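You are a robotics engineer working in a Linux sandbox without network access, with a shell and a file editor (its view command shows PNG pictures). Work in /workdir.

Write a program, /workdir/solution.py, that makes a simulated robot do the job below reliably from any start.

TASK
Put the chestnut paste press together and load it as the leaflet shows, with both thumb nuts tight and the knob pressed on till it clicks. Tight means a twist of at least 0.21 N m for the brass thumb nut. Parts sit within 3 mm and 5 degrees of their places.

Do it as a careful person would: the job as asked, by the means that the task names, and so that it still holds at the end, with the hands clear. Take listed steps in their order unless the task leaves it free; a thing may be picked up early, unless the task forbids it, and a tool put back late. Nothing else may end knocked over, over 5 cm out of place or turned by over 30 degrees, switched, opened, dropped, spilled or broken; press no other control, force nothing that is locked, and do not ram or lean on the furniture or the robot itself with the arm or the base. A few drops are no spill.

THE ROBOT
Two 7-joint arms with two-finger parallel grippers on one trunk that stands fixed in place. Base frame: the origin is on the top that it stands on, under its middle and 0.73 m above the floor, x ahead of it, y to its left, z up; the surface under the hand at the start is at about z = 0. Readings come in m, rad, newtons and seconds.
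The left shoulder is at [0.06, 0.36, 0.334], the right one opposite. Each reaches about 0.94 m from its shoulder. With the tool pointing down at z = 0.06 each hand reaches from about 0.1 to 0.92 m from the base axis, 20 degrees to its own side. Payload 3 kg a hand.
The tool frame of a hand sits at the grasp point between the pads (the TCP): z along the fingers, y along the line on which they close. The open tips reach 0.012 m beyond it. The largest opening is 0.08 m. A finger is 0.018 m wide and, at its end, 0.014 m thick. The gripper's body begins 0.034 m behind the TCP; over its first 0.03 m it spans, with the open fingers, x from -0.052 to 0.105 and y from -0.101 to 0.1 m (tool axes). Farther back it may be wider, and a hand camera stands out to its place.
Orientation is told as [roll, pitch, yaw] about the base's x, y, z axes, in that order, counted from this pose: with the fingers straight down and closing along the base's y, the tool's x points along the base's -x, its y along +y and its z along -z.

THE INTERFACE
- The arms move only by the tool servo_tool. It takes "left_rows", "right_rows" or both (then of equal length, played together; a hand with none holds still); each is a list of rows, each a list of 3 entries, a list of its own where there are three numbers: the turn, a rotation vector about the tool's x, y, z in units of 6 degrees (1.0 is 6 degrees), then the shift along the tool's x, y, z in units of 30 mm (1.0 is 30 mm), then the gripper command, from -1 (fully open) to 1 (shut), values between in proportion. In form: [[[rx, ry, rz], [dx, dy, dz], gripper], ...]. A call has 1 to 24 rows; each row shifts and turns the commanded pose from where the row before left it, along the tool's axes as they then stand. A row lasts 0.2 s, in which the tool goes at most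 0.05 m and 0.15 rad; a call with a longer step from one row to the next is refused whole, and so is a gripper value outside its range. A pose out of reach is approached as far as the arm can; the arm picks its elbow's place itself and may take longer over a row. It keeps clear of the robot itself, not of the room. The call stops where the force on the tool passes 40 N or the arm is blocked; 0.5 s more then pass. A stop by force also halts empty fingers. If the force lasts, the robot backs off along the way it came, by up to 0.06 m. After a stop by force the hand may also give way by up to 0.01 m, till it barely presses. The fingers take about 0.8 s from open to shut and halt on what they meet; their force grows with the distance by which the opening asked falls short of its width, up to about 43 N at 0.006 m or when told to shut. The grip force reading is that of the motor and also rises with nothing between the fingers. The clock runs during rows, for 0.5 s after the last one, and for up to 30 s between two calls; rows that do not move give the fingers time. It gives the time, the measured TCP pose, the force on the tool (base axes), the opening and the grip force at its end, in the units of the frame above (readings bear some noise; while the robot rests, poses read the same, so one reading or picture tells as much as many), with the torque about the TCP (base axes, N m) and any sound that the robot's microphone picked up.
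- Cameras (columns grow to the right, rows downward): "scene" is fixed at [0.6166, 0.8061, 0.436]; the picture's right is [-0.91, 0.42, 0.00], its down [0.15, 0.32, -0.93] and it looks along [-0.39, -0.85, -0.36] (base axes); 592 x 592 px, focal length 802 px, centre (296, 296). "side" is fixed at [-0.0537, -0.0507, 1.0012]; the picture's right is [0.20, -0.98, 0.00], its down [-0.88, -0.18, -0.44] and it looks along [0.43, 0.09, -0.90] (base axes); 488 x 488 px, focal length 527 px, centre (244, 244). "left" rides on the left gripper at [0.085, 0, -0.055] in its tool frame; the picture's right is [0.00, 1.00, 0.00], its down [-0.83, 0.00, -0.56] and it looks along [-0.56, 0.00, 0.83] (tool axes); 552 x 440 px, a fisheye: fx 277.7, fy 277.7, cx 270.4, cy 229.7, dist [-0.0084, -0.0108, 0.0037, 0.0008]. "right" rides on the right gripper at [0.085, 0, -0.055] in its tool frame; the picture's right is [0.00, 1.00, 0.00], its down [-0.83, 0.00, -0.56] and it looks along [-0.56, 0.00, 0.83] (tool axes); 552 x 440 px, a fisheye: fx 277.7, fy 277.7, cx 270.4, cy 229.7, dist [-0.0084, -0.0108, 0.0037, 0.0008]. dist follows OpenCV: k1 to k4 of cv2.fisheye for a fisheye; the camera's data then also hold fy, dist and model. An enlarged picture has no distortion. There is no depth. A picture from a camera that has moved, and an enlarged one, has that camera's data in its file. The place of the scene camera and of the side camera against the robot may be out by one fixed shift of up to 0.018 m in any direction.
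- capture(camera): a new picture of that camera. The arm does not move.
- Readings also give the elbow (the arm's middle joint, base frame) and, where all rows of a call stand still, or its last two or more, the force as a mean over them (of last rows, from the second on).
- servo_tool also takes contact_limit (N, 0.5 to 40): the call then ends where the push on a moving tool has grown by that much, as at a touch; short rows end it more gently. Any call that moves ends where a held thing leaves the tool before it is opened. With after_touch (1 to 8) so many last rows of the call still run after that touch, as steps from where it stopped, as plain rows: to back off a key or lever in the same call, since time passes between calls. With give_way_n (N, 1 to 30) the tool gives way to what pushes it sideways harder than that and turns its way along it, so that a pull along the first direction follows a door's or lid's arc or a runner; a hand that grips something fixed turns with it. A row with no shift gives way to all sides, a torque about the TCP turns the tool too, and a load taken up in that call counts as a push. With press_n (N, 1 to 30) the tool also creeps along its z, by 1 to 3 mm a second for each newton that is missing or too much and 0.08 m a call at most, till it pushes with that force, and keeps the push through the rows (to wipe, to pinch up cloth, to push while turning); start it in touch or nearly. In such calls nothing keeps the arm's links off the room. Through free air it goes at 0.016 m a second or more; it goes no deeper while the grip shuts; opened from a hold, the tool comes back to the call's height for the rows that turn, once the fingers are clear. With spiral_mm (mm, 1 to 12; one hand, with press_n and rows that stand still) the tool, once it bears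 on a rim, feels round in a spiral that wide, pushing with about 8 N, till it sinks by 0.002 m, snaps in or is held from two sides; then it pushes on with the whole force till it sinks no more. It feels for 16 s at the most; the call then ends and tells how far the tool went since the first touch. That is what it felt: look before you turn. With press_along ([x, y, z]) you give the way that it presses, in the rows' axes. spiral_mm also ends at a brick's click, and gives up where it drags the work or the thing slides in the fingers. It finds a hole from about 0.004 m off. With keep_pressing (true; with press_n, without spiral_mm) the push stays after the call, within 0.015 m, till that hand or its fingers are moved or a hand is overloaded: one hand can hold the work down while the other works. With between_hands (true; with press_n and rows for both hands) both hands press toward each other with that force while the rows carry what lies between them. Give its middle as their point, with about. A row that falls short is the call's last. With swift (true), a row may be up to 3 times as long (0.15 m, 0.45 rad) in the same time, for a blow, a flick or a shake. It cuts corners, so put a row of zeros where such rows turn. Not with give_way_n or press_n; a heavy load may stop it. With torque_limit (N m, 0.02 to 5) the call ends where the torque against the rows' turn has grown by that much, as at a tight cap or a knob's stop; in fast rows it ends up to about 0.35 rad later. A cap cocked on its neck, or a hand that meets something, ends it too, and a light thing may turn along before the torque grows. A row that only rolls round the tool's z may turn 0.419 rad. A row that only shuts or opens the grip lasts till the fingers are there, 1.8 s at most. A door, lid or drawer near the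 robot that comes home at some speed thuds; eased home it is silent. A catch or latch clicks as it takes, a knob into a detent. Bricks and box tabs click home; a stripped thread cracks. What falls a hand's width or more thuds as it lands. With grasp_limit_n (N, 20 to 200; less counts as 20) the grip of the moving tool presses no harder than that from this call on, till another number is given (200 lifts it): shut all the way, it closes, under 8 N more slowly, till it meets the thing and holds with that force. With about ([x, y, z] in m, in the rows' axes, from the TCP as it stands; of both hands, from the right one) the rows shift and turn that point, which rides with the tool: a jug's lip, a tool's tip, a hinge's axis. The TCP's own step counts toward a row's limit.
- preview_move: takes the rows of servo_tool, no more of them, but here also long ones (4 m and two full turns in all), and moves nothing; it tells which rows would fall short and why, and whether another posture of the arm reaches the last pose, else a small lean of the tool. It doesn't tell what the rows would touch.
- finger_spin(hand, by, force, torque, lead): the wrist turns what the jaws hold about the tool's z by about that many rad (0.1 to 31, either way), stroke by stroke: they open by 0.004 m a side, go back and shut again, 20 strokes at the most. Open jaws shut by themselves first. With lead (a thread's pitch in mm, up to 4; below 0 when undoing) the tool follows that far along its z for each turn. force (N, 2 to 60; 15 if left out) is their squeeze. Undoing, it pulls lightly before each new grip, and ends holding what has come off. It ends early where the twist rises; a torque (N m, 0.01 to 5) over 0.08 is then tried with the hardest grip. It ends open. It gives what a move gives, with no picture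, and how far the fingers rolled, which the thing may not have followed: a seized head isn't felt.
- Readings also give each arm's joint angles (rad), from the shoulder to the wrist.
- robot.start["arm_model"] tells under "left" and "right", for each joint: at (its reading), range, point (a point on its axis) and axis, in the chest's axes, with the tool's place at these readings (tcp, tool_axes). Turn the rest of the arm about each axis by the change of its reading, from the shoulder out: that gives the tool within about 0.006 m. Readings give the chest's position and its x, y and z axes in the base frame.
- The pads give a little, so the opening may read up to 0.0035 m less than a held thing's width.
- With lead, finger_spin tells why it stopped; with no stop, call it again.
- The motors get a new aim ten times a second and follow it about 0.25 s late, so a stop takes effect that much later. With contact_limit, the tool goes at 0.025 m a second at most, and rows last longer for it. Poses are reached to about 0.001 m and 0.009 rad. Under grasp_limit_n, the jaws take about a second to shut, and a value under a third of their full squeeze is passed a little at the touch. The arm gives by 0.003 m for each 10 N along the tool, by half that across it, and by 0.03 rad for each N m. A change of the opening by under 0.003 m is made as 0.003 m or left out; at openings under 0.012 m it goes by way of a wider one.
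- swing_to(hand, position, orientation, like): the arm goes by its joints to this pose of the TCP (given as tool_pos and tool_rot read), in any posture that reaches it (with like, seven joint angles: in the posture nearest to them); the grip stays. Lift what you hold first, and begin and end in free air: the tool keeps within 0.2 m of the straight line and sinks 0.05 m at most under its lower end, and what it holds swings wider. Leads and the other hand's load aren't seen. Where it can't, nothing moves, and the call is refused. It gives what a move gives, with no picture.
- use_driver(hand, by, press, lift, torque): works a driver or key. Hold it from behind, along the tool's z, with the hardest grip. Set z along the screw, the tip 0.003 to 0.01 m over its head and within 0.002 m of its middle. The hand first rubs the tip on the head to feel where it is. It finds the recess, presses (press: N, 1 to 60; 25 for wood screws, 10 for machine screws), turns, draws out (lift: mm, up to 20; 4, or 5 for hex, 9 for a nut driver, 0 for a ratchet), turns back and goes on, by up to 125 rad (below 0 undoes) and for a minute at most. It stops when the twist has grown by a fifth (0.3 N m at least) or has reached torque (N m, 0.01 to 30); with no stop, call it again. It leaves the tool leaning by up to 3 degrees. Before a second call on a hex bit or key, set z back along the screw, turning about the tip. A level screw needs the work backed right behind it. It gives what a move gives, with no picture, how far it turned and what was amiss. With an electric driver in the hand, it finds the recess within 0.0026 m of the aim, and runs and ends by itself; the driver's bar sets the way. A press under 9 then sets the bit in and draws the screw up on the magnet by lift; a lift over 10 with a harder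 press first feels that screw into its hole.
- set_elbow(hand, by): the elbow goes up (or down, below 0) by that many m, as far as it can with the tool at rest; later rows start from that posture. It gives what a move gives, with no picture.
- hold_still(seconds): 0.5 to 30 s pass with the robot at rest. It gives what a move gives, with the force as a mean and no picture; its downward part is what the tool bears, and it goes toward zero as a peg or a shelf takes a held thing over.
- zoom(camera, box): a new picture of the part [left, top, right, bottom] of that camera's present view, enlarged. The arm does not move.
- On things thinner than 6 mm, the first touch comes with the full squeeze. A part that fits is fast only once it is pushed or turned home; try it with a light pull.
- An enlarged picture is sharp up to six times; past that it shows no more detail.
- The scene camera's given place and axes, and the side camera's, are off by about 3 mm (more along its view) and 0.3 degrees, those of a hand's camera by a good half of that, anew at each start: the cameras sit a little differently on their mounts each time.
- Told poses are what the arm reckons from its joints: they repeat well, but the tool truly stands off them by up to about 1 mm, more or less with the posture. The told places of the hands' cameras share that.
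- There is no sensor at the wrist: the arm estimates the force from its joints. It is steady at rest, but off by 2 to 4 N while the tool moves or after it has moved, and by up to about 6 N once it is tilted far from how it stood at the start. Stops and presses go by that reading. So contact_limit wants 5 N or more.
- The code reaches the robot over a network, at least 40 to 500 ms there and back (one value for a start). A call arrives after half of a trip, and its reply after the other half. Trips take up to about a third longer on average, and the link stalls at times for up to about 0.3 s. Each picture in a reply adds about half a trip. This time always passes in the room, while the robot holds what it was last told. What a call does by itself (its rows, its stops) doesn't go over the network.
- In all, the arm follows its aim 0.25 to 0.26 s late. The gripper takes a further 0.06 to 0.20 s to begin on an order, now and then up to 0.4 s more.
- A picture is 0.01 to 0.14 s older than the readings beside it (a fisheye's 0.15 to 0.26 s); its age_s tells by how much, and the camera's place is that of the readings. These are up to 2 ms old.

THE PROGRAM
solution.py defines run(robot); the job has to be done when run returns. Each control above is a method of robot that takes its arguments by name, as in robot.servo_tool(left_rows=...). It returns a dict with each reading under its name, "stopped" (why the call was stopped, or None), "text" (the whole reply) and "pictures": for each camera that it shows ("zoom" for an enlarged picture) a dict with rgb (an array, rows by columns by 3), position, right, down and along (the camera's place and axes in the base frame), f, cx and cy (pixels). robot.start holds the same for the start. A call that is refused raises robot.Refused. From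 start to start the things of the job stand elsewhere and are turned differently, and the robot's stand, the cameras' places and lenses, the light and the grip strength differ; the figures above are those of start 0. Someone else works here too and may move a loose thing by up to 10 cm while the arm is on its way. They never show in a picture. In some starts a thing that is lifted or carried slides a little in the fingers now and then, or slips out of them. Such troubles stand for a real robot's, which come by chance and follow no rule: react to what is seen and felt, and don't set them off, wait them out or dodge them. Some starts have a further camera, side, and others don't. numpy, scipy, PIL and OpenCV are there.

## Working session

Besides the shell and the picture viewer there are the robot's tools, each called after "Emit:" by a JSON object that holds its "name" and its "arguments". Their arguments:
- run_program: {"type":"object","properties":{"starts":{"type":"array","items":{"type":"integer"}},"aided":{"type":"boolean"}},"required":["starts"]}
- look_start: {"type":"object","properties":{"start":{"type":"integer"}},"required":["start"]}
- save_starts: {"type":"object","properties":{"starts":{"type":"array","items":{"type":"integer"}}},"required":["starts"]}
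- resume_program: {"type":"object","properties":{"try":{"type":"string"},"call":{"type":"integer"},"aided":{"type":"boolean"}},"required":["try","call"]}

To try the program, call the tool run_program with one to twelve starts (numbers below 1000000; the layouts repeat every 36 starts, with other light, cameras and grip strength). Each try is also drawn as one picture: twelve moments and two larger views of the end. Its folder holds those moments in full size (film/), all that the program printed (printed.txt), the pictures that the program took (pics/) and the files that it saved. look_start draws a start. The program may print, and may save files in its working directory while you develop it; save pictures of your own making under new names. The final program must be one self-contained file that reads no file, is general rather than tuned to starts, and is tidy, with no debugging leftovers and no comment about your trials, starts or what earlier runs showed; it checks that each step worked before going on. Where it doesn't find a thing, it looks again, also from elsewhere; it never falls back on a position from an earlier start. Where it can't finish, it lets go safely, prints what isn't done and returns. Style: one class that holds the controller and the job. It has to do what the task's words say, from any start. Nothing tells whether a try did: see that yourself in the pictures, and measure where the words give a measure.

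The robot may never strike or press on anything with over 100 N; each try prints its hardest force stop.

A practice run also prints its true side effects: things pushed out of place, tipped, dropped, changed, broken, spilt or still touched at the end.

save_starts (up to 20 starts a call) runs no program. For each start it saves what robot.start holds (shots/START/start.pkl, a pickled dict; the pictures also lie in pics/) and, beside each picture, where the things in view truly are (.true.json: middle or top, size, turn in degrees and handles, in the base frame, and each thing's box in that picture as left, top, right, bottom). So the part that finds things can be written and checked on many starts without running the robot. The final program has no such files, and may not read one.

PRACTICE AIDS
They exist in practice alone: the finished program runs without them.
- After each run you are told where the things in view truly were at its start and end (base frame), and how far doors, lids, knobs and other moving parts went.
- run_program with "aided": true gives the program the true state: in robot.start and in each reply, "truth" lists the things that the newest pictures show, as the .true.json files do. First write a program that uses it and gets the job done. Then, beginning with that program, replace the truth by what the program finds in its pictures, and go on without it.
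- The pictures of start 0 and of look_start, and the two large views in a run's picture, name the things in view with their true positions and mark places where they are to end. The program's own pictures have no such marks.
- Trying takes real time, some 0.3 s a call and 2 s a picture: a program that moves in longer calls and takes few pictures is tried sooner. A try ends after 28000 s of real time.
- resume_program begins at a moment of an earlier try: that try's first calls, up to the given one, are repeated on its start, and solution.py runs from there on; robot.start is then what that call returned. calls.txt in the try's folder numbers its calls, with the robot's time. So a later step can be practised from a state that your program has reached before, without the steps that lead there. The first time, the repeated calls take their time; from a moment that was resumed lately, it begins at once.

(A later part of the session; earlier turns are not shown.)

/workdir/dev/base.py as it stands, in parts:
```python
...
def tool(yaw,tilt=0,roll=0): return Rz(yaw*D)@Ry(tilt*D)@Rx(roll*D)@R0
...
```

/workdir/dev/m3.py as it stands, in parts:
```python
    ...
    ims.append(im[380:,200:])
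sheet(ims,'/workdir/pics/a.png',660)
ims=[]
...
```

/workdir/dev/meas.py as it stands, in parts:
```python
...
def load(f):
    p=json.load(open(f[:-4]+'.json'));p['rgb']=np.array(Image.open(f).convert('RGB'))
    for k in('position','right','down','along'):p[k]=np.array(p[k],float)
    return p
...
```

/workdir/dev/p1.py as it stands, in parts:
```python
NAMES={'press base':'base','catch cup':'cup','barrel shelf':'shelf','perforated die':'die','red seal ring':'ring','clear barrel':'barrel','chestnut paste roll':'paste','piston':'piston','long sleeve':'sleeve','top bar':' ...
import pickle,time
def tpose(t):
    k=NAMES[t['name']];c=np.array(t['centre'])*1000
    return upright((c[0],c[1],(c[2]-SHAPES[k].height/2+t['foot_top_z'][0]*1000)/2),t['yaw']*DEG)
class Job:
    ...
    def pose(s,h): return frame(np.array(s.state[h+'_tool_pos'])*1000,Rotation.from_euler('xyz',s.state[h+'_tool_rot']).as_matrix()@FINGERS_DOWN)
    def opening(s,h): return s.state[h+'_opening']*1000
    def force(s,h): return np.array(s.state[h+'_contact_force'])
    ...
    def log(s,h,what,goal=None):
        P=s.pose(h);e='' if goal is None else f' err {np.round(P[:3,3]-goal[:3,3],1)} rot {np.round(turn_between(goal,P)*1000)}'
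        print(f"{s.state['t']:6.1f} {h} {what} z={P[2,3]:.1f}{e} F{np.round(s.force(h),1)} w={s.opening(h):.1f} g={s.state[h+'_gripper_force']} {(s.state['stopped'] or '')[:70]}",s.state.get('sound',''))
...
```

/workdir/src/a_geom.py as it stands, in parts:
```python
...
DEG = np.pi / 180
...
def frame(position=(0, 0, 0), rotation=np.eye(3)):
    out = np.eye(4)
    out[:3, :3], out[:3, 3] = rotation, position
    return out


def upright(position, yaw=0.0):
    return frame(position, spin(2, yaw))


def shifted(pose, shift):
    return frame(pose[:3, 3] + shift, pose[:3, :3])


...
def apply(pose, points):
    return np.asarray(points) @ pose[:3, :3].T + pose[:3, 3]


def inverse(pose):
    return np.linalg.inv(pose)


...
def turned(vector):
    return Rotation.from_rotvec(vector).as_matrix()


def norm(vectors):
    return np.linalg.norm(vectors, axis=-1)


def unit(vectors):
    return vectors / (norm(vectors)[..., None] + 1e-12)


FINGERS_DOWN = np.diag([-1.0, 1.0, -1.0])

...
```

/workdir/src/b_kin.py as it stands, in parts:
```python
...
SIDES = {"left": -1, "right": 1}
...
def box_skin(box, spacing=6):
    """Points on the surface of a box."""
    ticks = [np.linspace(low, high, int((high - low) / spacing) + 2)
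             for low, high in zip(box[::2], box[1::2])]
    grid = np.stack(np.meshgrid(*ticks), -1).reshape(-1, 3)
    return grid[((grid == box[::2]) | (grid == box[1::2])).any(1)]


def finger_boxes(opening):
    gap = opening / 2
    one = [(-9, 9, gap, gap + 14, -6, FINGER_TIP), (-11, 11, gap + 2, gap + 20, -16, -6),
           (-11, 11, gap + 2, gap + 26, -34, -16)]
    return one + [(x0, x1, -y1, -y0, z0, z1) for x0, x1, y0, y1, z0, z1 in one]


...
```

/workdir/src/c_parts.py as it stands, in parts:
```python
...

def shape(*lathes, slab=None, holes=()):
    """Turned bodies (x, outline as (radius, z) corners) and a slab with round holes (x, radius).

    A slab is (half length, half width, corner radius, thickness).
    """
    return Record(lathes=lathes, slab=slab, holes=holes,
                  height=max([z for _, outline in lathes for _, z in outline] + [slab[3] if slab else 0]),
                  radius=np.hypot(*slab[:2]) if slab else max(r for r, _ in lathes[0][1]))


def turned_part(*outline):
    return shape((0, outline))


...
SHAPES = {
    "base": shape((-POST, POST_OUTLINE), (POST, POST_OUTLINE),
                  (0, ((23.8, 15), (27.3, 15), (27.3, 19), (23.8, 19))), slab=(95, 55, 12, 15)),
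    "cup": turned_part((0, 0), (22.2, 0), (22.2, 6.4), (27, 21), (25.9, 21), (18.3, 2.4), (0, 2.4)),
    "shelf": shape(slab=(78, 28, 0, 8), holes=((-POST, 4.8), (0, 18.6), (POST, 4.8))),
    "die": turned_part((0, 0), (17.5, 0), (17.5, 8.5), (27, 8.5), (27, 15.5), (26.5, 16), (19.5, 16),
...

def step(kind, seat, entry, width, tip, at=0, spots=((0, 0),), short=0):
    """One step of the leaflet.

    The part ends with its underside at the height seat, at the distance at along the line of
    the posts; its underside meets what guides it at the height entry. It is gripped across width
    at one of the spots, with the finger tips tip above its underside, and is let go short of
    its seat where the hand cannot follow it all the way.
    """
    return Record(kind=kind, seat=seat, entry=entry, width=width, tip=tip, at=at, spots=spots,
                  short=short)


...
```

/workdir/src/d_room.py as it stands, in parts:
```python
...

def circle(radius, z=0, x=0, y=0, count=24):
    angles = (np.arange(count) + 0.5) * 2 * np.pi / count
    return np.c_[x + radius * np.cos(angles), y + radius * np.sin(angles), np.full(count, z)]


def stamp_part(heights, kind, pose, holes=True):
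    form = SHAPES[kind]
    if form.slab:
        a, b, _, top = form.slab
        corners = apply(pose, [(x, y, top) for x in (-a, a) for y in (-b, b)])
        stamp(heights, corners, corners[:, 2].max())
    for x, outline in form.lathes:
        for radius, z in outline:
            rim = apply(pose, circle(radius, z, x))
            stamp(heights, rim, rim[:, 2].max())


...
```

```bash
cd /workdir && python3 - <<'E'
import pickle,numpy as np,json,glob
from scipy.spatial.transform import Rotation as R
np.set_printoptions(suppress=True,precision=2,linewidth=160)
a=np.radians(34.26);M=np.array([[0,1,0],[-np.cos(a),0,-np.sin(a)],[-np.sin(a),0,np.cos(a)]]).T
for run in('012','013','016','019','020','022'):
  try:S=pickle.load(open(f'runs/{run}_start0/shots.pkl','rb'))
  except Exception as e: print(run,e);continue
  print(run,len(S),[s[0] for s in S][:60])
  for tag,h,p,s,tr in S[::3]:
    T=R.from_euler('xyz',s[h+'_tool_rot']).as_matrix()@np.diag([-1,1,-1.])
    E=np.c_[p['right'],p['down'],p['along']]
    print('  ',tag.ljust(14),h.ljust(5),np.array(s[h+'_tool_rot']),T.T@(np.array(p['position'])-s[h+'_tool_pos'])*1000,R.from_matrix(T.T@E@M.T).as_rotvec()*1000,round(p['f']))
E
```

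```text
012 44 ['pick cup', 'held cup', 'over cup', 'done cup', 'pick shelf', 'held shelf', 'over shelf', 'done shelf', 'pick die', 'held die', 'over die', 'done die', 'pick ring', 'held ring', 'over ring', 'done ring', 'pick barrel', 'held barrel', 'over barrel', 'done barrel', 'pick paste', 'held paste', 'over paste', 'done paste', 'pick piston', 'held piston', 'over piston', 'done piston', 'pick sleeve', 'held sleeve', 'over sleeve', 'done sleeve', 'pick sleeve', 'held sleeve', 'over sleeve', 'done sleeve', 'pick bar', 'held bar', 'over bar', 'done bar', 'pick bush', 'held bush', 'over bush', 'done bush']
   pick cup       left  [ 0.  -0.  -2.9] [ 85.96  -0.99 -55.36] [-1.4  -0.05 -0.17] 934
   done cup       left  [0.   0.   2.96] [ 85.73  -0.73 -55.43] [-0.21  0.54  0.76] 863
   over shelf     right [-0.    0.01  2.43] [ 84.69  -0.74 -55.39] [-1.79  0.25 -0.34] 291
   held die       right [-0.01 -0.    1.51] [ 84.39  -0.89 -55.27] [0.16 1.16 0.28] 686
   pick ring      left  [ 0.   -0.    1.68] [ 85.14   0.08 -54.84] [0.28 1.54 0.43] 934
   done ring      left  [ 0.01 -0.   -1.05] [ 85.75  -0.48 -55.45] [-0.03  1.71  0.27] 834
   over barrel    right [-0.01  0.    1.74] [ 84.75  -0.85 -54.94] [-1.12  1.15  0.46] 508
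   held paste     right [0.   0.   0.54] [ 84.57  -0.76 -55.1 ] [ 0.51  1.06 -0.04] 892
   pick piston    left  [-0.   -0.21 -2.13] [ 85.9   -1.01 -55.02] [0.35 0.53 0.73] 779
   done piston    left  [ 0.   -0.21  2.26] [ 85.52  -0.68 -56.08] [ 0.02 -0.36  1.04] 725
   over sleeve    left  [ 0.    0.   -1.39] [ 86.18  -0.51 -55.24] [0.33 0.84 1.49] 583
   held sleeve    right [-0.01  0.    1.38] [ 84.7   -0.78 -54.5 ] [0.13 0.86 1.45] 777
   pick bar       right [ 0.    0.   -0.23] [ 84.6   -1.34 -54.1 ] [0.74 1.05 0.33] 269
   done bar       right [-0.   -0.01  2.44] [ 84.41  -0.56 -55.22] [-1.1   1.19  0.17] 269
   over bush      left  [ 0.   -0.   -2.61] [ 85.53  -0.7  -55.47] [0.08 0.24 0.1 ] 884
013 10 ['pick nut', 'held nut', 'over nut', 'on nut', 'spun nut', 'spun nut', 'spun nut', 'spun nut', 'spun nut', 'spun nut']
   pick nut       left  [ 0.   -0.   -2.15] [ 85.96  -0.6  -54.64] [ 0.19  1.23 -0.06] 1551
   on nut         left  [ 0.    0.01 -2.96] [ 85.54  -0.96 -54.95] [-0.43  0.48  1.08] 1137
   spun nut       left  [-0.01  0.01  1.83] [ 85.65  -0.57 -55.2 ] [-0.4   1.01  0.95] 1116
   spun nut       left  [ 0.01  0.01 -2.04] [ 85.6   -0.64 -55.58] [0.24 0.82 1.51] 1098
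016 29 ['pick nut', 'held nut', 'over nut', 'on nut', 'nut', 'nut', 'nut', 'nut', 'nut', 'nut', 'nut', 'nut', 'nut', 'nut', 'pick knob', 'held knob', 'over knob', 'on knob', 'knob', 'knob', 'knob', 'knob', 'knob', 'knob', 'knob', 'knob', 'knob', 'knob', 'done knob']
   pick nut       right [0. 0. 0.] [ 85.41  -0.58 -54.63] [ 1.89 -0.73  0.27] 1547
   on nut         right [-0.    0.    1.05] [ 84.73  -0.57 -55.34] [-1.4   0.95 -0.2 ] 1188
   nut            right [ 0.    0.   -0.16] [ 84.62  -0.8  -55.4 ] [1.37 0.94 0.59] 1151
   nut            right [ 0.   -0.   -0.16] [ 84.76  -0.73 -55.24] [-0.53  2.16 -1.13] 1116
   nut            right [-0.01 -0.   -0.17] [ 84.66  -0.6  -55.27] [0.49 0.72 0.16] 1088
   held knob      left  [-0.01  0.01 -1.91] [ 85.56  -0.87 -55.17] [-0.98  1.24  0.38] 881
   knob           left  [-0.01  0.01 -2.62] [ 86.15  -1.08 -55.32] [ 0.49 -0.19  0.66] 540
   knob           left  [-0.    0.01 -2.62] [ 85.91  -0.82 -55.43] [-0.66 -0.48  0.58] 523
   knob           left  [-0.    0.01 -2.62] [ 85.72  -1.06 -55.2 ] [-0.03  1.04 -0.24] 512
   knob           left  [-0.01  0.01 -2.62] [ 85.55  -0.72 -56.83] [-0.71  0.12 -0.04] 519
019 12 ['pick ring', 'ring 50', 'ring 47', 'ring 44', 'held ring', 'over ring', 'down', 'down', 'down', 'down', 'open', 'up']
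   pick ring      left  [0.   0.   1.67] [ 85.33  -0.71 -55.1 ] [-0.94  0.82 -0.24] 929
   ring 44        left  [0.   0.   1.67] [ 86.03  -0.74 -55.33] [-0.18  0.92 -0.53] 692
   down           left  [ 0.    0.   -1.22] [ 85.73  -0.78 -55.23] [-0.37  0.94 -0.75] 765
   down           left  [ 0.    0.   -1.22] [ 85.68  -1.23 -55.23] [-0.49  0.9  -0.46] 718
020 15 ['grip 48', 'lifted', '10 s', 'free', 'grip 45', 'lifted', '10 s', 'free', 'grip 41', 'lifted', '10 s', 'free', 'wall', 'lifted', '10 s']
   grip 48        left  [0.   0.   1.68] [ 85.73  -0.59 -55.4 ] [-0.29  0.62  0.42] 606
   free           left  [0.   0.   1.68] [ 86.05  -0.75 -55.4 ] [-0.34  0.83  0.34] 606
   10 s           left  [0.   0.   1.68] [ 85.92  -0.57 -55.1 ] [-0.62  0.72  0.59] 606
   lifted         left  [0.   0.01 1.67] [ 86.04  -0.66 -55.2 ] [ 0.5   0.49 -0.11] 606
   wall           left  [0.01 0.   1.67] [ 85.94  -0.66 -55.43] [-0.21  0.27  0.08] 606
022 10 ['pick ring', 'held ring', 'over ring', 'hover', 'touch', 'open', 'up', 'above', 'pressed', 'end']
   pick ring      left  [-0.01  0.   -0.07] [ 86.27  -0.84 -54.92] [ 0.1   0.61 -0.39] 923
   hover          left  [ 0.  -0.  -0.7] [ 86.08  -1.1  -55.37] [0.22 0.6  0.05] 416
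   up             left  [ 0.  -0.  -0.7] [ 85.47  -0.58 -55.17] [-0.02  0.3   0.03] 462
   end            left  [ 0.  -0.  -0.7] [ 85.49  -0.73 -55.36] [-0.52  1.37  0.99] 555
```

```bash
cd /workdir
python3 - <<'E'
s=open('/workdir/src/c_parts.py').read()
i=s.index('def shape(');j=s.index('def turned_part')
new='''def line_edge(start, end):
    """An edge is a row of points, each followed by the direction in which the edge runs there."""
    start, way = np.array(start, float), np.subtract(end, start)
    count = int(norm(way) / 1.5) + 1
    return np.c_[start + np.outer(np.arange(count) + 0.5, way / count), np.tile(unit(way), (count, 1))]


def rim_edge(x, radius, z):
    points = circle(radius, count=int(3 * radius) + 10)
    return np.c_[points + (x, 0, z), np.cross((0, 0, 1), unit(points))]


def slab_edges(a, b, corner, top):
    edges = []
    for z in (0, top):
        for side in (-1, 1):
            edges.append(line_edge((corner - a, side * b, z), (a - corner, side * b, z)))
            edges.append(line_edge((side * a, corner - b, z), (side * a, b - corner, z)))
    return edges


def tubes_of(x, outline):
    """A turned body as a stack of tubes: x, inner and outer radius, underside and top."""
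    corners = np.array(outline, float)
    (r0, z0), (r1, z1) = corners.T, np.roll(corners, 1, 0).T
    levels = np.unique(np.r_[z0, *(np.arange(min(a, b), max(a, b), 2.5)
                                   for a, b in zip(z0[r0 != r1], z1[r0 != r1]))])
    tubes = []
    for low, high in zip(levels, levels[1:]):
        z = (low + high) / 2
        cut = (z0 < z) != (z1 < z)
        radii = r0[cut] + (r1 - r0)[cut] * (z - z0[cut]) / (z1 - z0)[cut]
        tubes.append((x, radii.min(), radii.max(), low, high))
    return tubes


def shape(*lathes, slab=None, holes=()):
    """Turned bodies (x, outline as (radius, z) corners) and a slab with round holes (x, radius).

    A slab is (half length, half width, corner radius, thickness).
    """
    rims = [(x, r, z) for x, outline in lathes for r, z in outline if r]
    rims += [(x, r, z) for x, r in holes for z in (0, slab[3])]
    return Record(lathes=lathes, slab=slab, holes=holes,
                  creases=np.vstack([rim_edge(*rim) for rim in rims] + (slab_edges(*slab) if slab else [])),
                  tubes=np.array([tube for lathe in lathes for tube in tubes_of(*lathe)]).reshape(-1, 5),
                  height=max(z for _, _, z in rims) if slab else max(z for _, z in lathes[0][1]),
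                  radius=np.hypot(*slab[:2]) if slab else max(r for _, r, _ in rims))


'''
s=s[:i]+new+s[j:]
open('/workdir/src/c_parts.py','w').write(s)
s=open('/workdir/src/d_room.py').read()
i=s.index('def circle(');j=s.index('def stamp_part')
c=s[i:j];open('/workdir/src/d_room.py','w').write(s[:i]+s[j:])
s=open('/workdir/src/a_geom.py').read()
s=s.replace("FINGERS_DOWN = np.diag",c+"FINGERS_DOWN = np.diag",1)
open('/workdir/src/a_geom.py','w').write(s)
E
cat > src/e_vision.py <<'E'
# ----------------------------------------------------------------------------------------------
# Pictures
# ----------------------------------------------------------------------------------------------

def told_eye(picture):
    """The camera's pose as the robot tells it."""
    axes = Rotation.from_matrix(np.c_[picture["right"], picture["down"], picture["along"]])
    return frame(1000 * np.array(picture["position"]), axes.as_matrix())


def lens_of(picture):
    return Record(focus=np.array([picture["f"], picture.get("fy", picture["f"])]),
                  centre=np.array([picture["cx"], picture["cy"]]) - 0.5,
                  bends=picture.get("dist"), size=np.array(picture["rgb"].shape[1::-1]))


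def through(lens, points):
    """The pixels at which points, given in the camera's axes, appear."""
    flat, depth = points[..., :2], np.maximum(points[..., 2:], 1)
    if lens.bends is None:
        return flat / depth * lens.focus.astype(points.dtype) + lens.centre.astype(points.dtype)
    angle = np.arctan2(norm(flat)[..., None], depth)
    bent = angle * np.polyval([*lens.bends[::-1], 1], angle ** 2)
    return unit(flat) * bent * lens.focus + lens.centre


def project(view, points):
    return through(view.lens, apply(inverse(view.eye), points))


def sample(image, pixels):
    """An image at a table of pixels; zero outside it."""
    return cv2.remap(image, pixels.astype(np.float32), None, cv2.INTER_LINEAR)


def view_of(picture, tool, mount, opening):
    """A picture of a hand camera, with what is worked out from it once."""
    rgb = cv2.GaussianBlur(picture["rgb"].astype(np.float32), (0, 0), 0.8)
    slope = (cv2.Sobel(rgb, -1, 1, 0) + 1j * cv2.Sobel(rgb, -1, 0, 1)) / 8
    power = (abs(slope) ** 2).sum(2)
    grain = np.sqrt(np.percentile(power[power > 0], 35))
    grain_lines = -(slope ** 2).sum(2) / (power + (3 * grain + 1) ** 2)
    view = Record(rgb=rgb, grain=grain, lines=np.dstack([grain_lines.real, grain_lines.imag]),
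                  lens=lens_of(picture), tool=tool, eye=tool @ mount,
                  open=np.zeros(rgb.shape[:2], np.uint8))
    view.open[3:-3, 3:-3] = 1
    for box in finger_boxes(opening) + [(-31, 31, y, y + 40, -50, -33) for y in range(-100, 100, 40)]:
        corners = project(view, apply(tool, box_skin(box, 15)))
        cv2.fillConvexPoly(view.open, cv2.convexHull(np.clip(corners, -3000, 3000).astype(np.int32)), 0)
    return view


def in_sight(view, points):
    """Whether points lie in the picture and not behind the hand."""
    return sample(view.open, project(view, points)[None])[0] > 0


# ----------------------------------------------------------------------------------------------
# Fitting the parts' edges to pictures
# ----------------------------------------------------------------------------------------------

def outline_edges(form, eye):
    """The lines along which turned bodies curve out of an eye's sight."""
    edges = []
    for x, outline in form.lathes:
        bearing, distance = np.arctan2(eye[1], eye[0] - x), np.hypot(eye[1], eye[0] - x)
        for (r0, z0), (r1, z1) in zip(outline, outline[1:] + outline[:1]):
            if abs(z1 - z0) > 3 and r0 and r1:
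                level = r0 + (r1 - r0) * (eye[2] - z0) / (z1 - z0)
                if abs(level) < distance:
                    for angle in bearing + np.array([1, -1]) * np.arccos(level / distance):
                        c, s = np.cos(angle), np.sin(angle)
                        edges.append(line_edge((x + r0 * c, r0 * s, z0), (x + r1 * c, r1 * s, z1)))
    return edges


def hidden_by(body, points, eye, skin=0.25):
    """Whether a body lies between points and the eye."""
    form = SHAPES[body.kind]
    local = inverse(body.pose)
    start = apply(local, points)
    way = apply(local, eye) - start + 1e-9
    hidden = np.zeros(len(points), bool)
    if form.slab:
        a, b, _, top = form.slab
        cuts = (np.array([[(-a, -b, 0)], [(a, b, top)]]) + [[[skin]], [[-skin]]] - start) / way
        enter, leave = np.maximum(cuts.min(0).max(1), 0), np.minimum(cuts.max(0).min(1), 1)
        ends = start[:, :2] + np.array([enter, leave])[..., None] * way[:, :2]
        hidden = enter < leave
        for x, radius in form.holes:
            hidden &= norm(ends - (x, 0)).max(0) > radius + skin
    if body.kind != "barrel":
        for x, inner, outer, low, high in form.tubes:
            flat = start[:, :2] - (x, 0)
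            cuts = np.clip((np.array([[low + skin], [high - skin]]) - start[:, 2]) / way[:, 2], 0, 1)
            nearest = np.clip(-(flat * way[:, :2]).sum(1) / (way[:, :2] ** 2).sum(1), cuts.min(0), cuts.max(0))
            radii = norm(flat + np.array([nearest, *cuts])[..., None] * way[:, :2])
            hidden |= ((cuts[0] != cuts[1]) & (radii[0] < outer - skin)
                       & (radii[1:].max(0) > (inner + skin if inner else -1)))
    return hidden


def edges_seen(body, eye, others=()):
    """The edges of a body that nothing hides from an eye."""
    form = SHAPES[body.kind]
    edges = np.vstack([form.creases] + outline_edges(form, apply(inverse(body.pose), eye)))
    edges = np.c_[apply(body.pose, edges[:, :3]), edges[:, 3:] @ body.pose[:3, :3].T]
    for other in [body] + [other for other in others if other is not body]:
        edges = edges[~hidden_by(other, edges[:, :3], eye)]
    return edges


def edges_shown(view, body, others=()):
    edges = edges_seen(body, view.eye[:3, 3], others)
    return edges[in_sight(view, edges[:, :3])] if len(edges) else edges


def agreement(view, edges, shifts, blur):
    """For each shift of some edges: how many of their points lie on like lines, and are in sight."""
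    local = inverse(view.eye)
    points = apply(local, edges[:, :3]).astype(np.float32)
    moves = (shifts @ local[:3, :3].T).astype(np.float32)
    centre = points + moves.mean(0)
    runs = (through(view.lens, centre + edges[:, 3:] @ local[:3, :3].T) - through(view.lens, centre)) @ (1, 1j)
    runs = (runs / (abs(runs) + 1e-9)) ** 2
    pixels_per_mm = view.lens.focus[0] / np.median(norm(centre))
    field = np.dstack([cv2.GaussianBlur(view.lines, (0, 0), max(blur * pixels_per_mm, 0.3)), np.ones_like(view.open)])
    field = field.astype(np.float32) * view.open[..., None]
    sums = []
    for some in np.array_split(moves, len(moves) // 4000 + 1):
        found = sample(field, through(view.lens, points + some[:, None]))
        sums.append(np.c_[found[..., 0] @ runs.real + found[..., 1] @ runs.imag, found[..., 2].sum(1)])
    return np.vstack(sums).T


def offsets_to_picture(view, edges, reach):
    """For each edge point: the way across the edge, how far the picture's edge lies along that way
    (looking about reach far) and how distinct it is."""
    points, runs = edges[:, :3], edges[:, 3:]
    rays = points - view.eye[:3, 3]
    across = unit(np.cross(rays, runs))
    pixel = (norm(rays) / view.lens.focus[0])[:, None]
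    width = max(reach / np.median(pixel), 1)
    steps = np.arange(-round(3 * width) - 1, round(3 * width) + 1.1, 0.5)
    paths = points[:, None] + (steps * pixel)[..., None] * across[:, None]
    shades = sum(sample(view.rgb, project(view, paths + (k * pixel * runs)[:, None])) for k in (-2, 0, 2)) / 3
    slope = norm(shades[:, 3:] - shades[:, :-3]) / 1.5
    before, here, after = slope[:, :-2], slope[:, 1:-1], slope[:, 2:]
    places = steps[1:-4] + 0.75 + 0.25 * (before - after) / np.minimum(before - 2 * here + after, -1e-6)
    strength = ((here >= before) & (here > after)) * here ** 2 / (here ** 2 + (3 * view.grain + 1) ** 2)
    rank = strength * (1 + 0.15 * np.log1p(here)) * np.exp(-0.5 * (places / width) ** 2)
    best = np.arange(len(points)), rank.argmax(1)
    found = np.clip(places[best], steps[0], steps[-1])
    return across, found * pixel[:, 0], strength[best] / (1 + (found / width) ** 2) ** 2


def group(bodies, spread):
    """Bodies that move as one. Spread is how far they may be off, in the first one's axes:
    along x, y and z, and about them in degrees."""
    return Record(bodies=bodies, spread=np.multiply(spread, (1, 1, 1, DEG, DEG, DEG)) + 1e-6, moved=np.zeros(6))


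def move_group(members, motion):
    pivot = members.bodies[0].pose
    change = pivot @ frame(motion[:3], turned(motion[3:])) @ inverse(pivot)
    for body in members.bodies:
        body.pose = change @ body.pose
    members.moved += motion


def fit(views, groups, others=(), reaches=(1.2, 0.9, 0.6, 0.45, 0.3, 0.25, 0.2, 0.2)):
    """Moves groups of bodies until their edges lie on those in the pictures."""
    bodies = list({id(body): body for members in groups for body in members.bodies}.values())
    spread = np.concatenate([members.spread for members in groups])
    for reach in reaches:
        rows = [np.diag(1 / spread)]
        wanted = [-np.concatenate([members.moved for members in groups]) / spread]
        for view in views:
            for body in bodies:
                edges = edges_shown(view, body, [*bodies, *others])
                if not len(edges):
                    continue
                across, offset, trust = offsets_to_picture(view, edges, reach)
                weight = np.sqrt(trust) / (0.5 + reach)
                effects = []
                for members in groups:
                    pivot = members.bodies[0].pose
                    arm, way = apply(inverse(pivot), edges[:, :3]), across @ pivot[:3, :3]
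                    effects.append(np.c_[way, np.cross(arm, way)] * any(body is b for b in members.bodies))
                rows.append(np.hstack(effects) * weight[:, None])
                wanted.append(offset * weight)
        motions = np.linalg.lstsq(np.vstack(rows) * spread, np.concatenate(wanted), rcond=None)[0] * spread
        for members, motion in zip(groups, motions.reshape(-1, 6)):
            move_group(members, motion)
E
cat > dev/lib.py <<'E'
import pickle,sys,time,os,json,glob
_src=''.join(open('/workdir/src/'+f).read()+'\n' for f in sorted(os.listdir('/workdir/src')) if f.endswith('.py') and f<'h')
exec(compile(_src,'/tmp/all.py','exec'));open('/tmp/all.py','w').write(_src)
from PIL import Image
np.set_printoptions(suppress=True,precision=2,linewidth=170)
NAMES={'press base':'base','catch cup':'cup','barrel shelf':'shelf','perforated die':'die','red seal ring':'ring','clear barrel':'barrel','chestnut paste roll':'paste','piston':'piston','long sleeve':'sleeve','top bar':'bar','guide bush':'bush','brass thumb nut':'nut','round knob':'knob'}
def tpose(t):
    k=NAMES[t['name']];c=np.array(t['centre'])*1000
    return upright((c[0],c[1],(c[2]-SHAPES[k].height/2+t['foot_top_z'][0]*1000)/2),t['yaw']*DEG)
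_a=34.2*DEG;_M=np.array([[0,1,0],[-np.cos(_a),0,-np.sin(_a)],[-np.sin(_a),0,np.cos(_a)]]).T
TOLD={'left':frame((85.8,-.75,-55.3),_M),'right':frame((84.65,-.75,-55.3),_M)}
def mkview(p,h,r,mount=None):
    v=view_of(p,told_eye(p)@inverse(TOLD[h]),TOLD[h] if mount is None else mount[h],r[h+'_opening']*1000);v.hand=h;v.raw=p['rgb'];return v
def survey(st):
    V=pickle.load(open(f'/workdir/runs/008_start{st}/views.pkl','rb'));T=[]
    for k,h,p,r in V:
        for t in r['truth']:
            if not any(u['name']==t['name'] and norm(np.subtract(u['centre'],t['centre']))<.01 for u in T):T.append(t)
    return V,T
def draw(view,bodies,others=(),k=2,colour=(255,0,255)):
    im=cv2.resize(view.raw,None,fx=k,fy=k,interpolation=cv2.INTER_CUBIC)
    for b in bodies:
        e=edges_shown(view,b,[*bodies,*others])
        if len(e):
            for q in project(view,e[:,:3]):cv2.circle(im,tuple(np.round(((q+.5)*k-.5)*16).astype(int).tolist()),int(10*k),colour,-1,cv2.LINE_AA,4)
    return im
def sheet(ims,size=550,cols=3,out='/workdir/pics/a.png',tags=None):
    W=np.zeros(((len(ims)+cols-1)//cols*size,cols*size,3),np.uint8)
    for i,m in enumerate(ims):
        k=size/max(m.shape[:2]);m=cv2.resize(m,None,fx=k,fy=k,interpolation=cv2.INTER_AREA)[:size,:size].copy()
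        if tags:cv2.putText(m,str(tags[i]),(4,14),0,.5,(255,255,0),1)
        W[i//cols*size:i//cols*size+m.shape[0],i%cols*size:i%cols*size+m.shape[1]]=m
    Image.fromarray(W).save(out)
E
cat > dev/v2.py <<'E'
from lib import *
from scipy.optimize import least_squares
# finger model: corners relative to the gap
P=dict(A=(9,1.5,12),B=(9,10,12),C=(9,14,12),D=(9,12,-6),G=(9,17,-6),D2=(9,10.5,-6),E=(-9,10.5,-6),F=(-9,1.5,-6))
L=[('A','C'),('B','D'),('C','G'),('D2','E'),('E','F')];keys=list(P)
X0=np.array([P[k] for k in keys],float)
data=[]
for st in range(12):
    V,T=survey(st)
    for h in SIDES:data.append([(mkview(p,h,r),r[h+'_opening']*1000) for k,hh,p,r in V if hh==h and k in('open','near')])
def edges(X,w,n=14):
    out=[]
    for a,b in L:
        a,b=X[keys.index(a)],X[keys.index(b)];t=np.linspace(.12,.88,n)[:,None];e=np.c_[a+t*(b-a)+(0,w/2,0),np.tile(unit(b-a),(n,1))]
        out+=[e,e*(1,-1,1,1,-1,1)]
    return np.vstack(out)
def W(v,e,d): return np.c_[apply(v.tool,e[:,:3]+d),e[:,3:]@v.tool[:3,:3].T]
X=X0.copy();D=np.zeros((24,4))
for i,vs in enumerate(data):
    v,w=vs[0];g=np.array([(x,y,z) for x in np.arange(-5,5.1,.5) for y in np.arange(-4,4.1,.5) for z in np.arange(-5,5.1,.5)]);v.open[:]=1;vs[1][0].open[:]=1
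    sc=sum(agreement(v,W(v,edges(X,w),0),g@v.tool[:3,:3].T,.3)[0] for v,w in vs);D[i,:3]=g[sc.argmax()]
for reach in(1,.7,.5,.4,.3,.2,.2,.2):
    obs=[]
    for i,vs in enumerate(data):
        for j,(v,w) in enumerate(vs):
            e=W(v,edges(X,w+j*D[i,3]),D[i,:3]);ac,off,tr=offsets_to_picture(v,e,reach);tr=tr*in_sight(v,e[:,:3])
            obs.append((i,j,w,ac@v.tool[:3,:3],apply(inverse(v.tool),e[:,:3]+ac*off[:,None]),np.sqrt(tr)))
    def res(p):
        X=p[:24].reshape(8,3);D=p[24:].reshape(24,4)
        return np.concatenate([((edges(X,w+j*D[i,3])[:,:3]+D[i,:3]-q)*ac).sum(1)*tr/.2 for i,j,w,ac,q,tr in obs]+[((X-X0)/(.3,2,1)).ravel(),(D/(2,2,2,.2)).ravel(),D[:,1:2].mean(0)*0])
    p=np.r_[X.ravel(),D.ravel()];r0=res(p);J=np.array([(res(p+np.eye(len(p))[k]*.01)-r0)/.01 for k in range(len(p))]).T
    p=p-np.linalg.lstsq(J,r0,rcond=None)[0];X=p[:24].reshape(8,3);D=p[24:].reshape(24,4)
print(dict(zip(keys,X.round(2).tolist())));print(np.c_[D[::2],D[1::2]]);print(D[::2].mean(0),D[1::2].mean(0),D.std(0),np.sqrt((r0[:-120]**2).mean())*.2)
ims=[]
for i in(0,5,9):
    for j,(v,w) in enumerate(data[i]):
        im=cv2.resize(v.raw,None,fx=2,fy=2)
        for q in project(v,W(v,edges(X,w+j*D[i,3]),D[i,:3])[:,:3]):cv2.circle(im,tuple(np.round((q+.5)*2-.5).astype(int).tolist()),2,(255,0,255),-1)
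        ims.append(im if j else im[200:752,:552])
sheet(ims)
E
cd dev && time python3 v2.py
```

```text
{'A': [8.95, 1.57, 11.29], 'B': [8.45, 9.77, 11.85], 'C': [8.73, 14.48, 11.76], 'D': [8.89, 9.67, -6.03], 'G': [8.95, 14.59, -6.01], 'D2': [9.0, 8.24, -6.1], 'E': [-8.25, 8.28, -6.04], 'F': [-9.02, 1.8, -5.44]}
[[ 2.01 -1.7  -0.24 -0.28  0.89 -1.03 -3.85 -0.24]
 [-0.27  0.46  0.53  0.91 -2.49 -1.13 -0.29 -0.31]
 [ 0.07 -1.7  -0.44 -0.15 -2.47 -0.11  3.52 -0.18]
 [ 4.18 -2.71 -2.72  1.27 -2.01  1.07  0.11 -0.38]
 [-0.08 -0.68 -2.41 -0.2  -2.84 -0.24 -0.8  -0.42]
 [-1.24 -1.12  0.14  0.79 -0.37 -1.14  1.06 -0.35]
 [ 0.13  0.12  1.69 -0.35 -1.5  -0.96  1.03 -0.25]
 [-0.88 -1.    1.35 -0.17 -2.98 -0.29  0.72 -0.46]
 [-2.3  -0.32 -0.11  0.79  0.2   0.07 -0.14 -0.44]
 [ 0.25 -2.09  0.5  -0.43 -0.1  -2.22 -2.63 -0.45]
 [ 1.7   0.7  -1.86  0.43  0.25 -0.65  0.63 -0.2 ]
 [-1.17  0.76  0.11 -0.18 -1.93  0.31  1.19  1.38]]
[ 0.2  -0.77 -0.29  0.2 ] [-1.28 -0.53  0.05 -0.19] [1.67 0.97 1.6  0.56] 0.059657366138278906
real	0m8.886s
user	0m11.197s
sys	0m0.448s
```

View /workdir/pics/a.png

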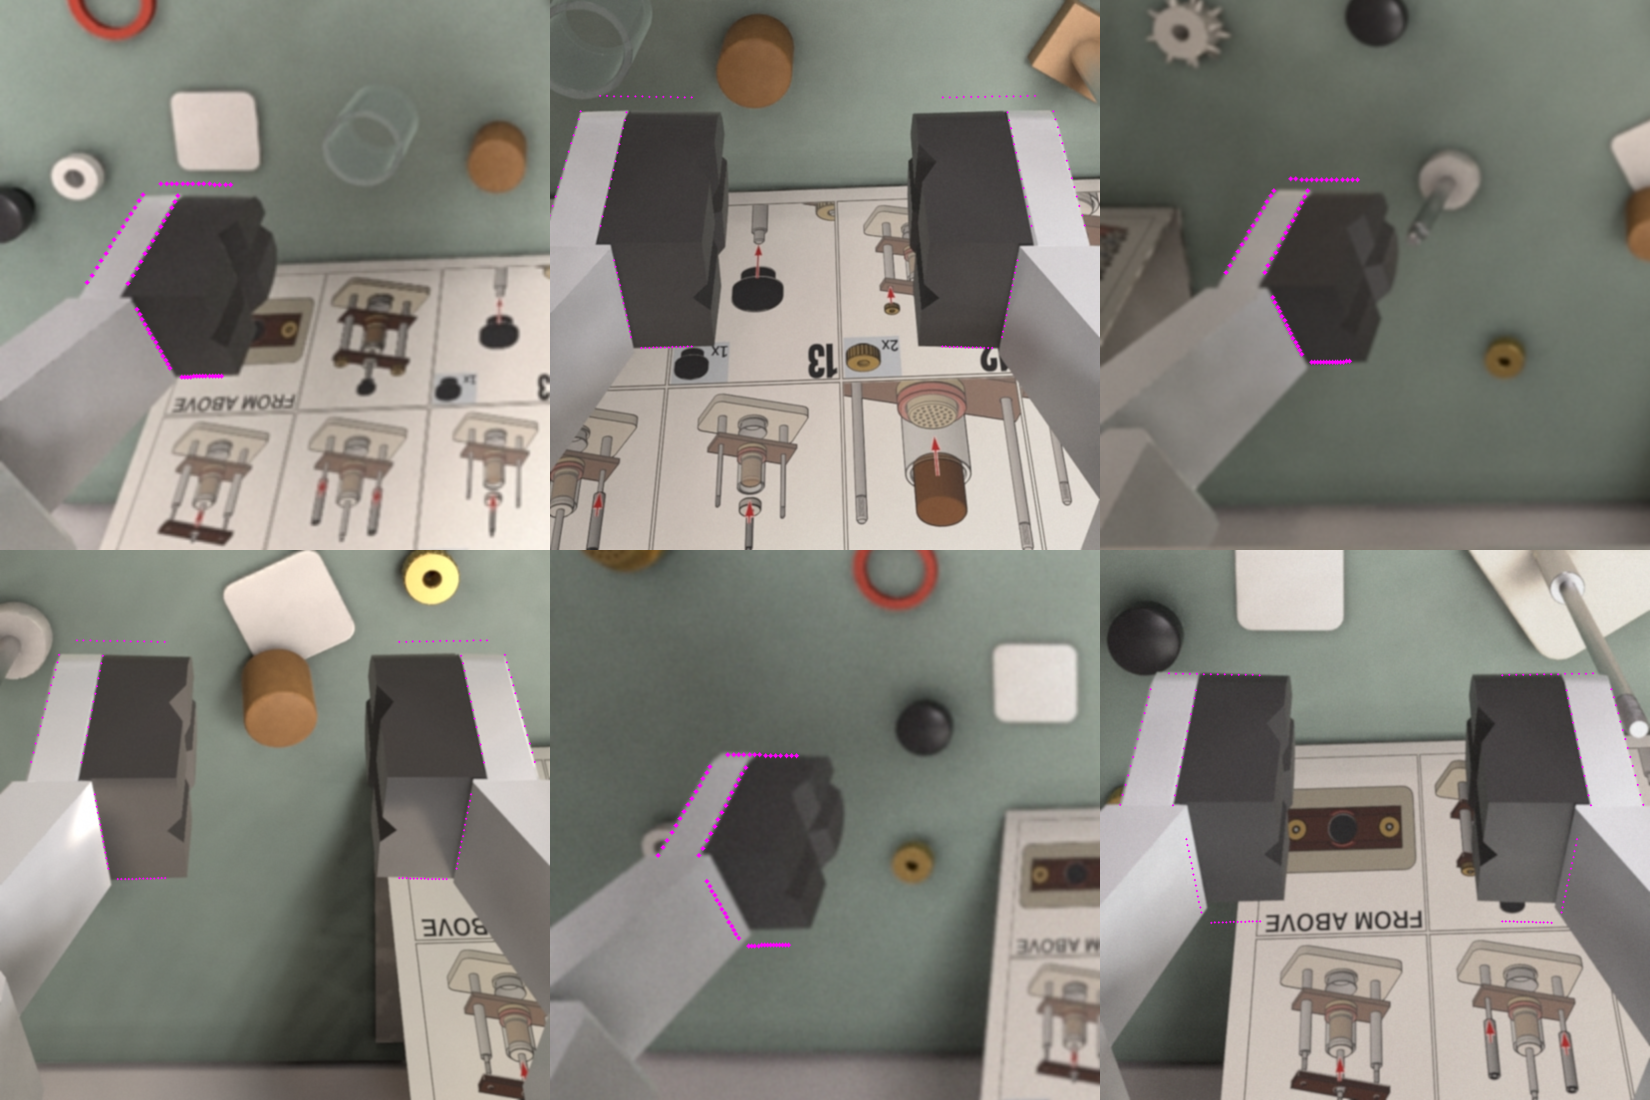

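```bash
cd /workdir/dev && sed -i 's/^P=dict.*/P=dict(A=(9,1.5,10.8),B=(9,9.7,10.8),C=(9,14.5,10.8),D=(9,9.7,-4.6),G=(9,14.5,-4.6),D2=(9,8.3,-4.6),E=(-9,8.3,-4.6),F=(-9,1.5,-4.6))/' v2.py && time python3 v2.py
```

```text
{'A': [8.95, 1.62, 9.85], 'B': [8.57, 9.5, 10.71], 'C': [8.81, 14.22, 10.31], 'D': [8.88, 9.4, -4.63], 'G': [8.98, 14.24, -4.6], 'D2': [9.0, 7.98, -5.44], 'E': [-8.15, 8.02, -5.39], 'F': [-9.02, 1.55, -4.74]}
[[ 2.38 -1.69 -1.17  0.03  1.31 -1.03 -4.74  0.05]
 [ 2.46  0.47 -0.34  0.05 -2.07 -1.12 -1.21 -0.02]
 [ 0.49 -1.69 -1.36  0.15 -2.04 -0.12  2.59  0.12]
 [ 0.8  -0.35  1.81 -0.1  -1.58  1.07 -0.81 -0.11]
 [ 0.24 -0.68 -1.22  0.08 -2.48 -0.23  0.34 -0.11]
 [ 1.44 -1.1  -0.76 -0.05  0.04 -1.14  0.13 -0.05]
 [ 0.54  0.12  0.77 -0.05 -1.07 -0.95  0.1   0.05]
 [-0.45 -0.99  0.42  0.14 -2.54 -0.29 -0.19 -0.17]
 [ 4.46 -0.8  -4.31  0.01  0.6   0.07 -1.06 -0.14]
 [ 0.65 -2.08 -0.43 -0.13  0.32 -2.21 -3.54 -0.16]
 [ 3.3  -0.27 -1.72  0.08  0.67 -0.65 -0.29  0.07]
 [-0.82  0.73  1.27  0.06 -5.46 -2.11  2.39  0.  ]]
[ 1.29 -0.69 -0.59  0.02] [-1.19 -0.73 -0.52 -0.04] [2.08 0.86 1.78 0.1 ] 0.0578096446989295
real	0m8.729s
user	0m11.237s
sys	0m0.391s
```

View /workdir/pics/a.png

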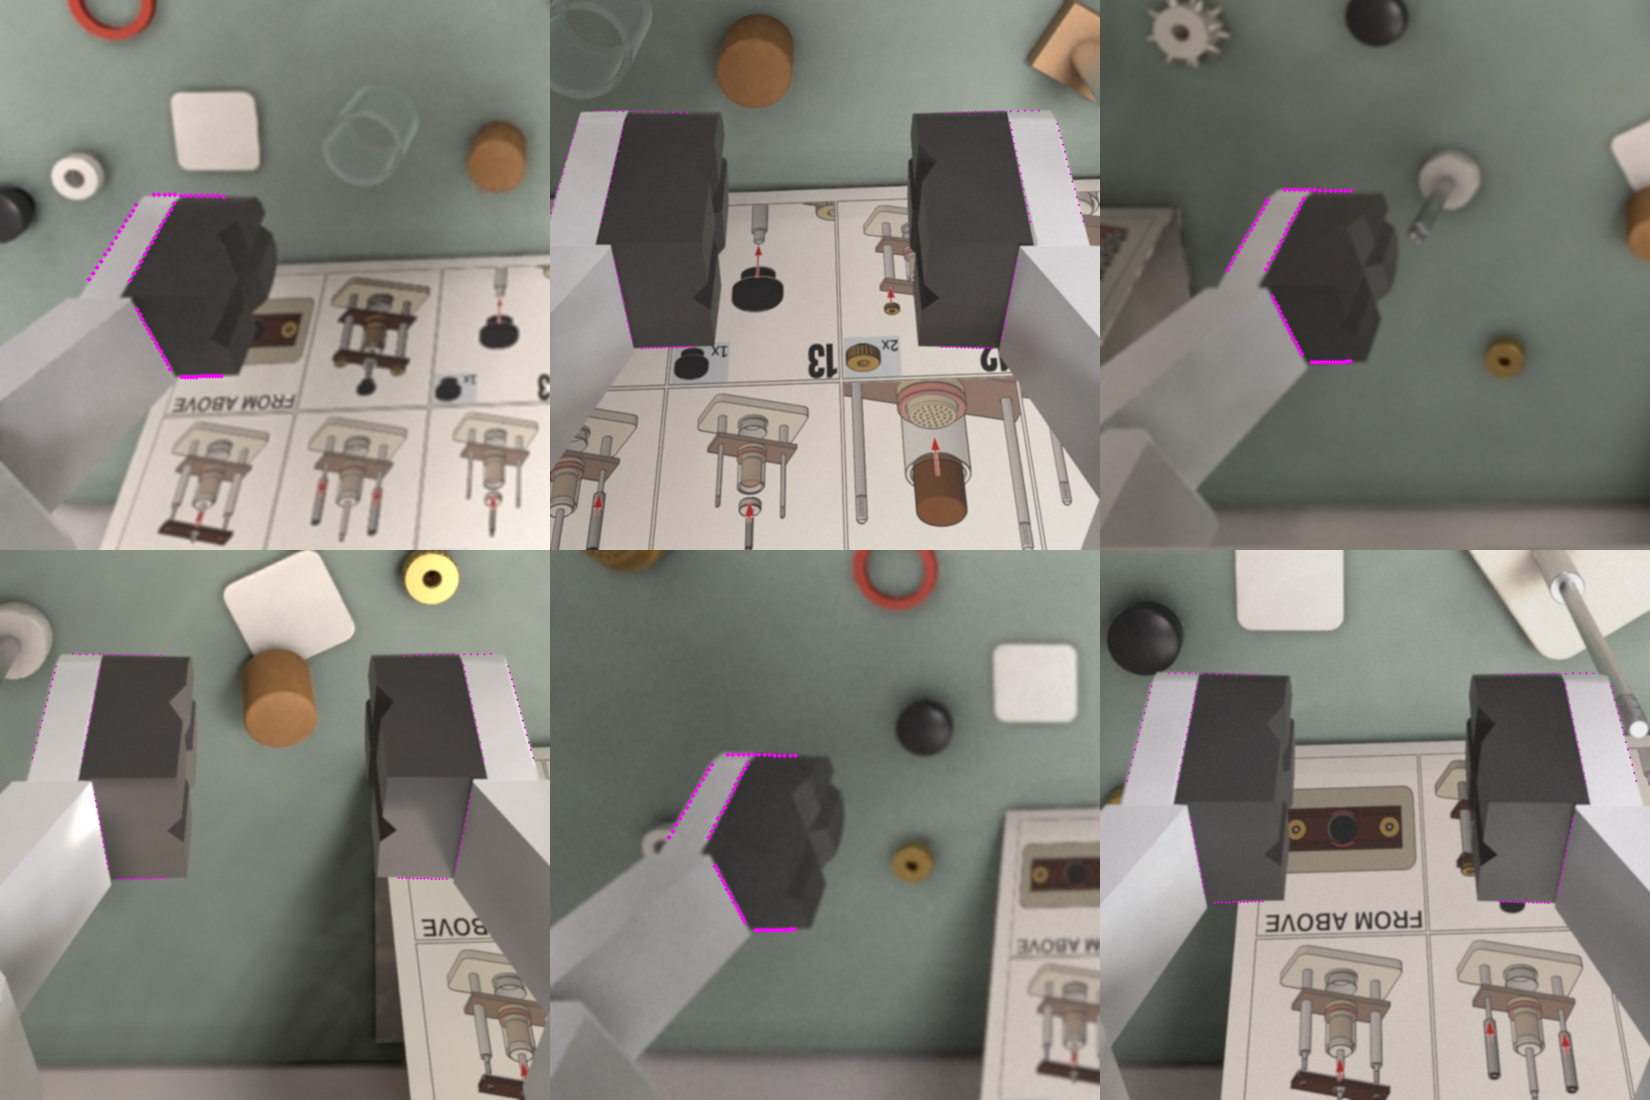

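```bash
cd /workdir && cat >> src/e_vision.py <<'E'


def best_shift(views, bodies, shifts, others=(), blur=0.3):
    """The one of some shifts that lays bodies best on the pictures."""
    scores = np.zeros(len(shifts))
    for view in views:
        edges = np.vstack([edges_shown(view, body, [*bodies, *others]) for body in bodies])
        if len(edges):
            scores += agreement(view, edges[::len(edges) // 400 + 1], shifts, blur)[0]
    return shifts[scores.argmax()]


def lattice(reach, spacing):
    """Points around the origin, as far as reach along x, y and z."""
    ticks = [np.arange(-(far // spacing), far // spacing + 1) * spacing for far in reach]
    return np.stack(np.meshgrid(*ticks, indexing="ij"), -1).reshape(-1, 3)


def mount_error(view):
    """How far the wide open pads appear from where they are, in the tool's axes."""
    pads = Record(kind="pads", pose=view.tool)
    shifts = lattice((9, 5, 9), 0.6) @ view.tool[:3, :3].T
    pads.pose = shifted(pads.pose, best_shift([view], [pads], shifts))
    fit([view], [group([pads], (2, 2, 2, 0, 0, 0))], reaches=(0.6, 0.4, 0.3, 0.3, 0.3))
    return apply(inverse(view.tool), pads.pose[:3, 3])
E
python3 - <<'E'
s=open('/workdir/src/c_parts.py').read()
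s=s.replace('''}


def step(''','''}

# The edges of the robot's own wide open pads, by which each hand camera is set right.
PAD_LINES = [((8.95, 42.5, 9.9), (8.8, 53.2, 10.3)), ((8.6, 49.5, 9.5), (8.9, 49.4, -3.4)),
             ((8.8, 54.2, 9.1), (9, 54.25, -3.4)), ((7.5, 48, -5.45), (-6.7, 48, -5.4)),
             ((-8.3, 47.2, -5.3), (-8.9, 42.4, -4.8))]
SHAPES["pads"] = Record(lathes=(), tubes=(), slab=None, creases=np.vstack(
    [line_edge(*np.multiply(line, (1, side, 1))) for line in PAD_LINES for side in (1, -1)]))


def step(''')
open('/workdir/src/c_parts.py','w').write(s)
s=open('/workdir/src/e_vision.py').read()
s=s.replace('''    view.open[3:-3, 3:-3] = 1
    for box in finger_boxes(opening) + [(-31, 31, y, y + 40, -50, -33) for y in range(-100, 100, 40)]:
        corners = project(view, apply(tool, box_skin(box, 15)))
        cv2.fillConvexPoly(view.open, cv2.convexHull(np.clip(corners, -3000, 3000).astype(np.int32)), 0)
    return view
''','''    view.open[3:-3, 3:-3] = 1
    return view


def mask_hand(view, opening):
    for box in finger_boxes(opening) + [(-31, 31, y, y + 40, -50, -33) for y in range(-100, 100, 40)]:
        corners = project(view, apply(view.tool, box_skin(box, 15)))
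        cv2.fillConvexPoly(view.open, cv2.convexHull(np.clip(corners, -3000, 3000).astype(np.int32)), 0)
''').replace("def view_of(picture, tool, mount, opening)","def view_of(picture, tool, mount)")
open('/workdir/src/e_vision.py','w').write(s)
s=open('/workdir/dev/lib.py').read()
s=s.replace("def mkview(p,h,r,mount=None):\n    v=view_of(p,told_eye(p)@inverse(TOLD[h]),TOLD[h] if mount is None else mount[h],r[h+'_opening']*1000);v.hand=h;v.raw=p['rgb'];return v",
"""def mkview(p,h,r,mount=None):
    v=view_of(p,told_eye(p)@inverse(TOLD[h]),TOLD[h] if mount is None else mount[h]);v.hand=h;v.raw=p['rgb']
    if mount is not None:mask_hand(v,r[h+'_opening']*1000)
    return v
def mounts(V): return {h:shifted(TOLD[h],-mount_error(mkview(p,h,r))) for k,h,p,r in V if k=='open'}""")
open('/workdir/dev/lib.py','w').write(s)
E
cat > dev/v3.py <<'E'
from lib import *
ims=[]
for st in range(12):
    V,T=survey(st);M=mounts(V);print(st,[M[h][:3,3] for h in M])
    if st in(1,2,6):
        for k,h,p,r in [v for v in V if v[0]=='zoom'][1::3]:
            v=mkview(p,h,r,M);L=np.log(v.rgb+10);g=L[...,1]-(L[...,0]+L[...,2])/2;w=L[...,0]-L[...,2]
            ims+=[(v.raw*(.5+.5*v.open[...,None])).astype(np.uint8),cv2.applyColorMap(np.clip(g*800+100,0,255).astype(np.uint8),cv2.COLORMAP_JET)[...,::-1],cv2.applyColorMap(np.clip(w*500+100,0,255).astype(np.uint8),cv2.COLORMAP_JET)[...,::-1]]
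sheet(ims,300,6)
E
cd dev && time python3 v3.py
```

```text
0 [array([ 83.44,   0.91, -54.11]), array([ 83.39,   0.25, -50.54])]
1 [array([ 83.36,  -1.22, -54.94]), array([ 86.76,   0.34, -54.09])]
2 [array([ 85.34,   0.9 , -53.94]), array([ 86.71,  -0.66, -57.87])]
3 [array([ 85.03,  -0.37, -57.09]), array([ 86.27,  -1.82, -54.48])]
4 [array([ 85.67,  -0.11, -54.13]), array([ 87.25,  -0.54, -55.68])]
5 [array([ 84.47,   0.29, -54.59]), array([ 84.7 ,   0.37, -55.47])]
6 [array([ 85.35,  -0.91, -56.1 ]), array([ 85.83,   0.2 , -55.43])]
7 [array([ 86.35,   0.19, -55.77]), array([ 87.29,  -0.48, -55.13])]
8 [array([ 81.43,   0.03, -51.01]), array([ 84.13,  -0.87, -54.27])]
9 [array([ 85.24,   1.33, -54.9 ]), array([ 84.43,   1.46, -51.79])]
10 [array([ 82.45,  -0.52, -53.52]), array([ 83.94,  -0.18, -54.95])]
11 [array([ 86.65,  -1.52, -56.53]), array([ 90.15,   1.31, -57.68])]
real	0m2.402s
user	0m2.552s
sys	0m0.151s
```

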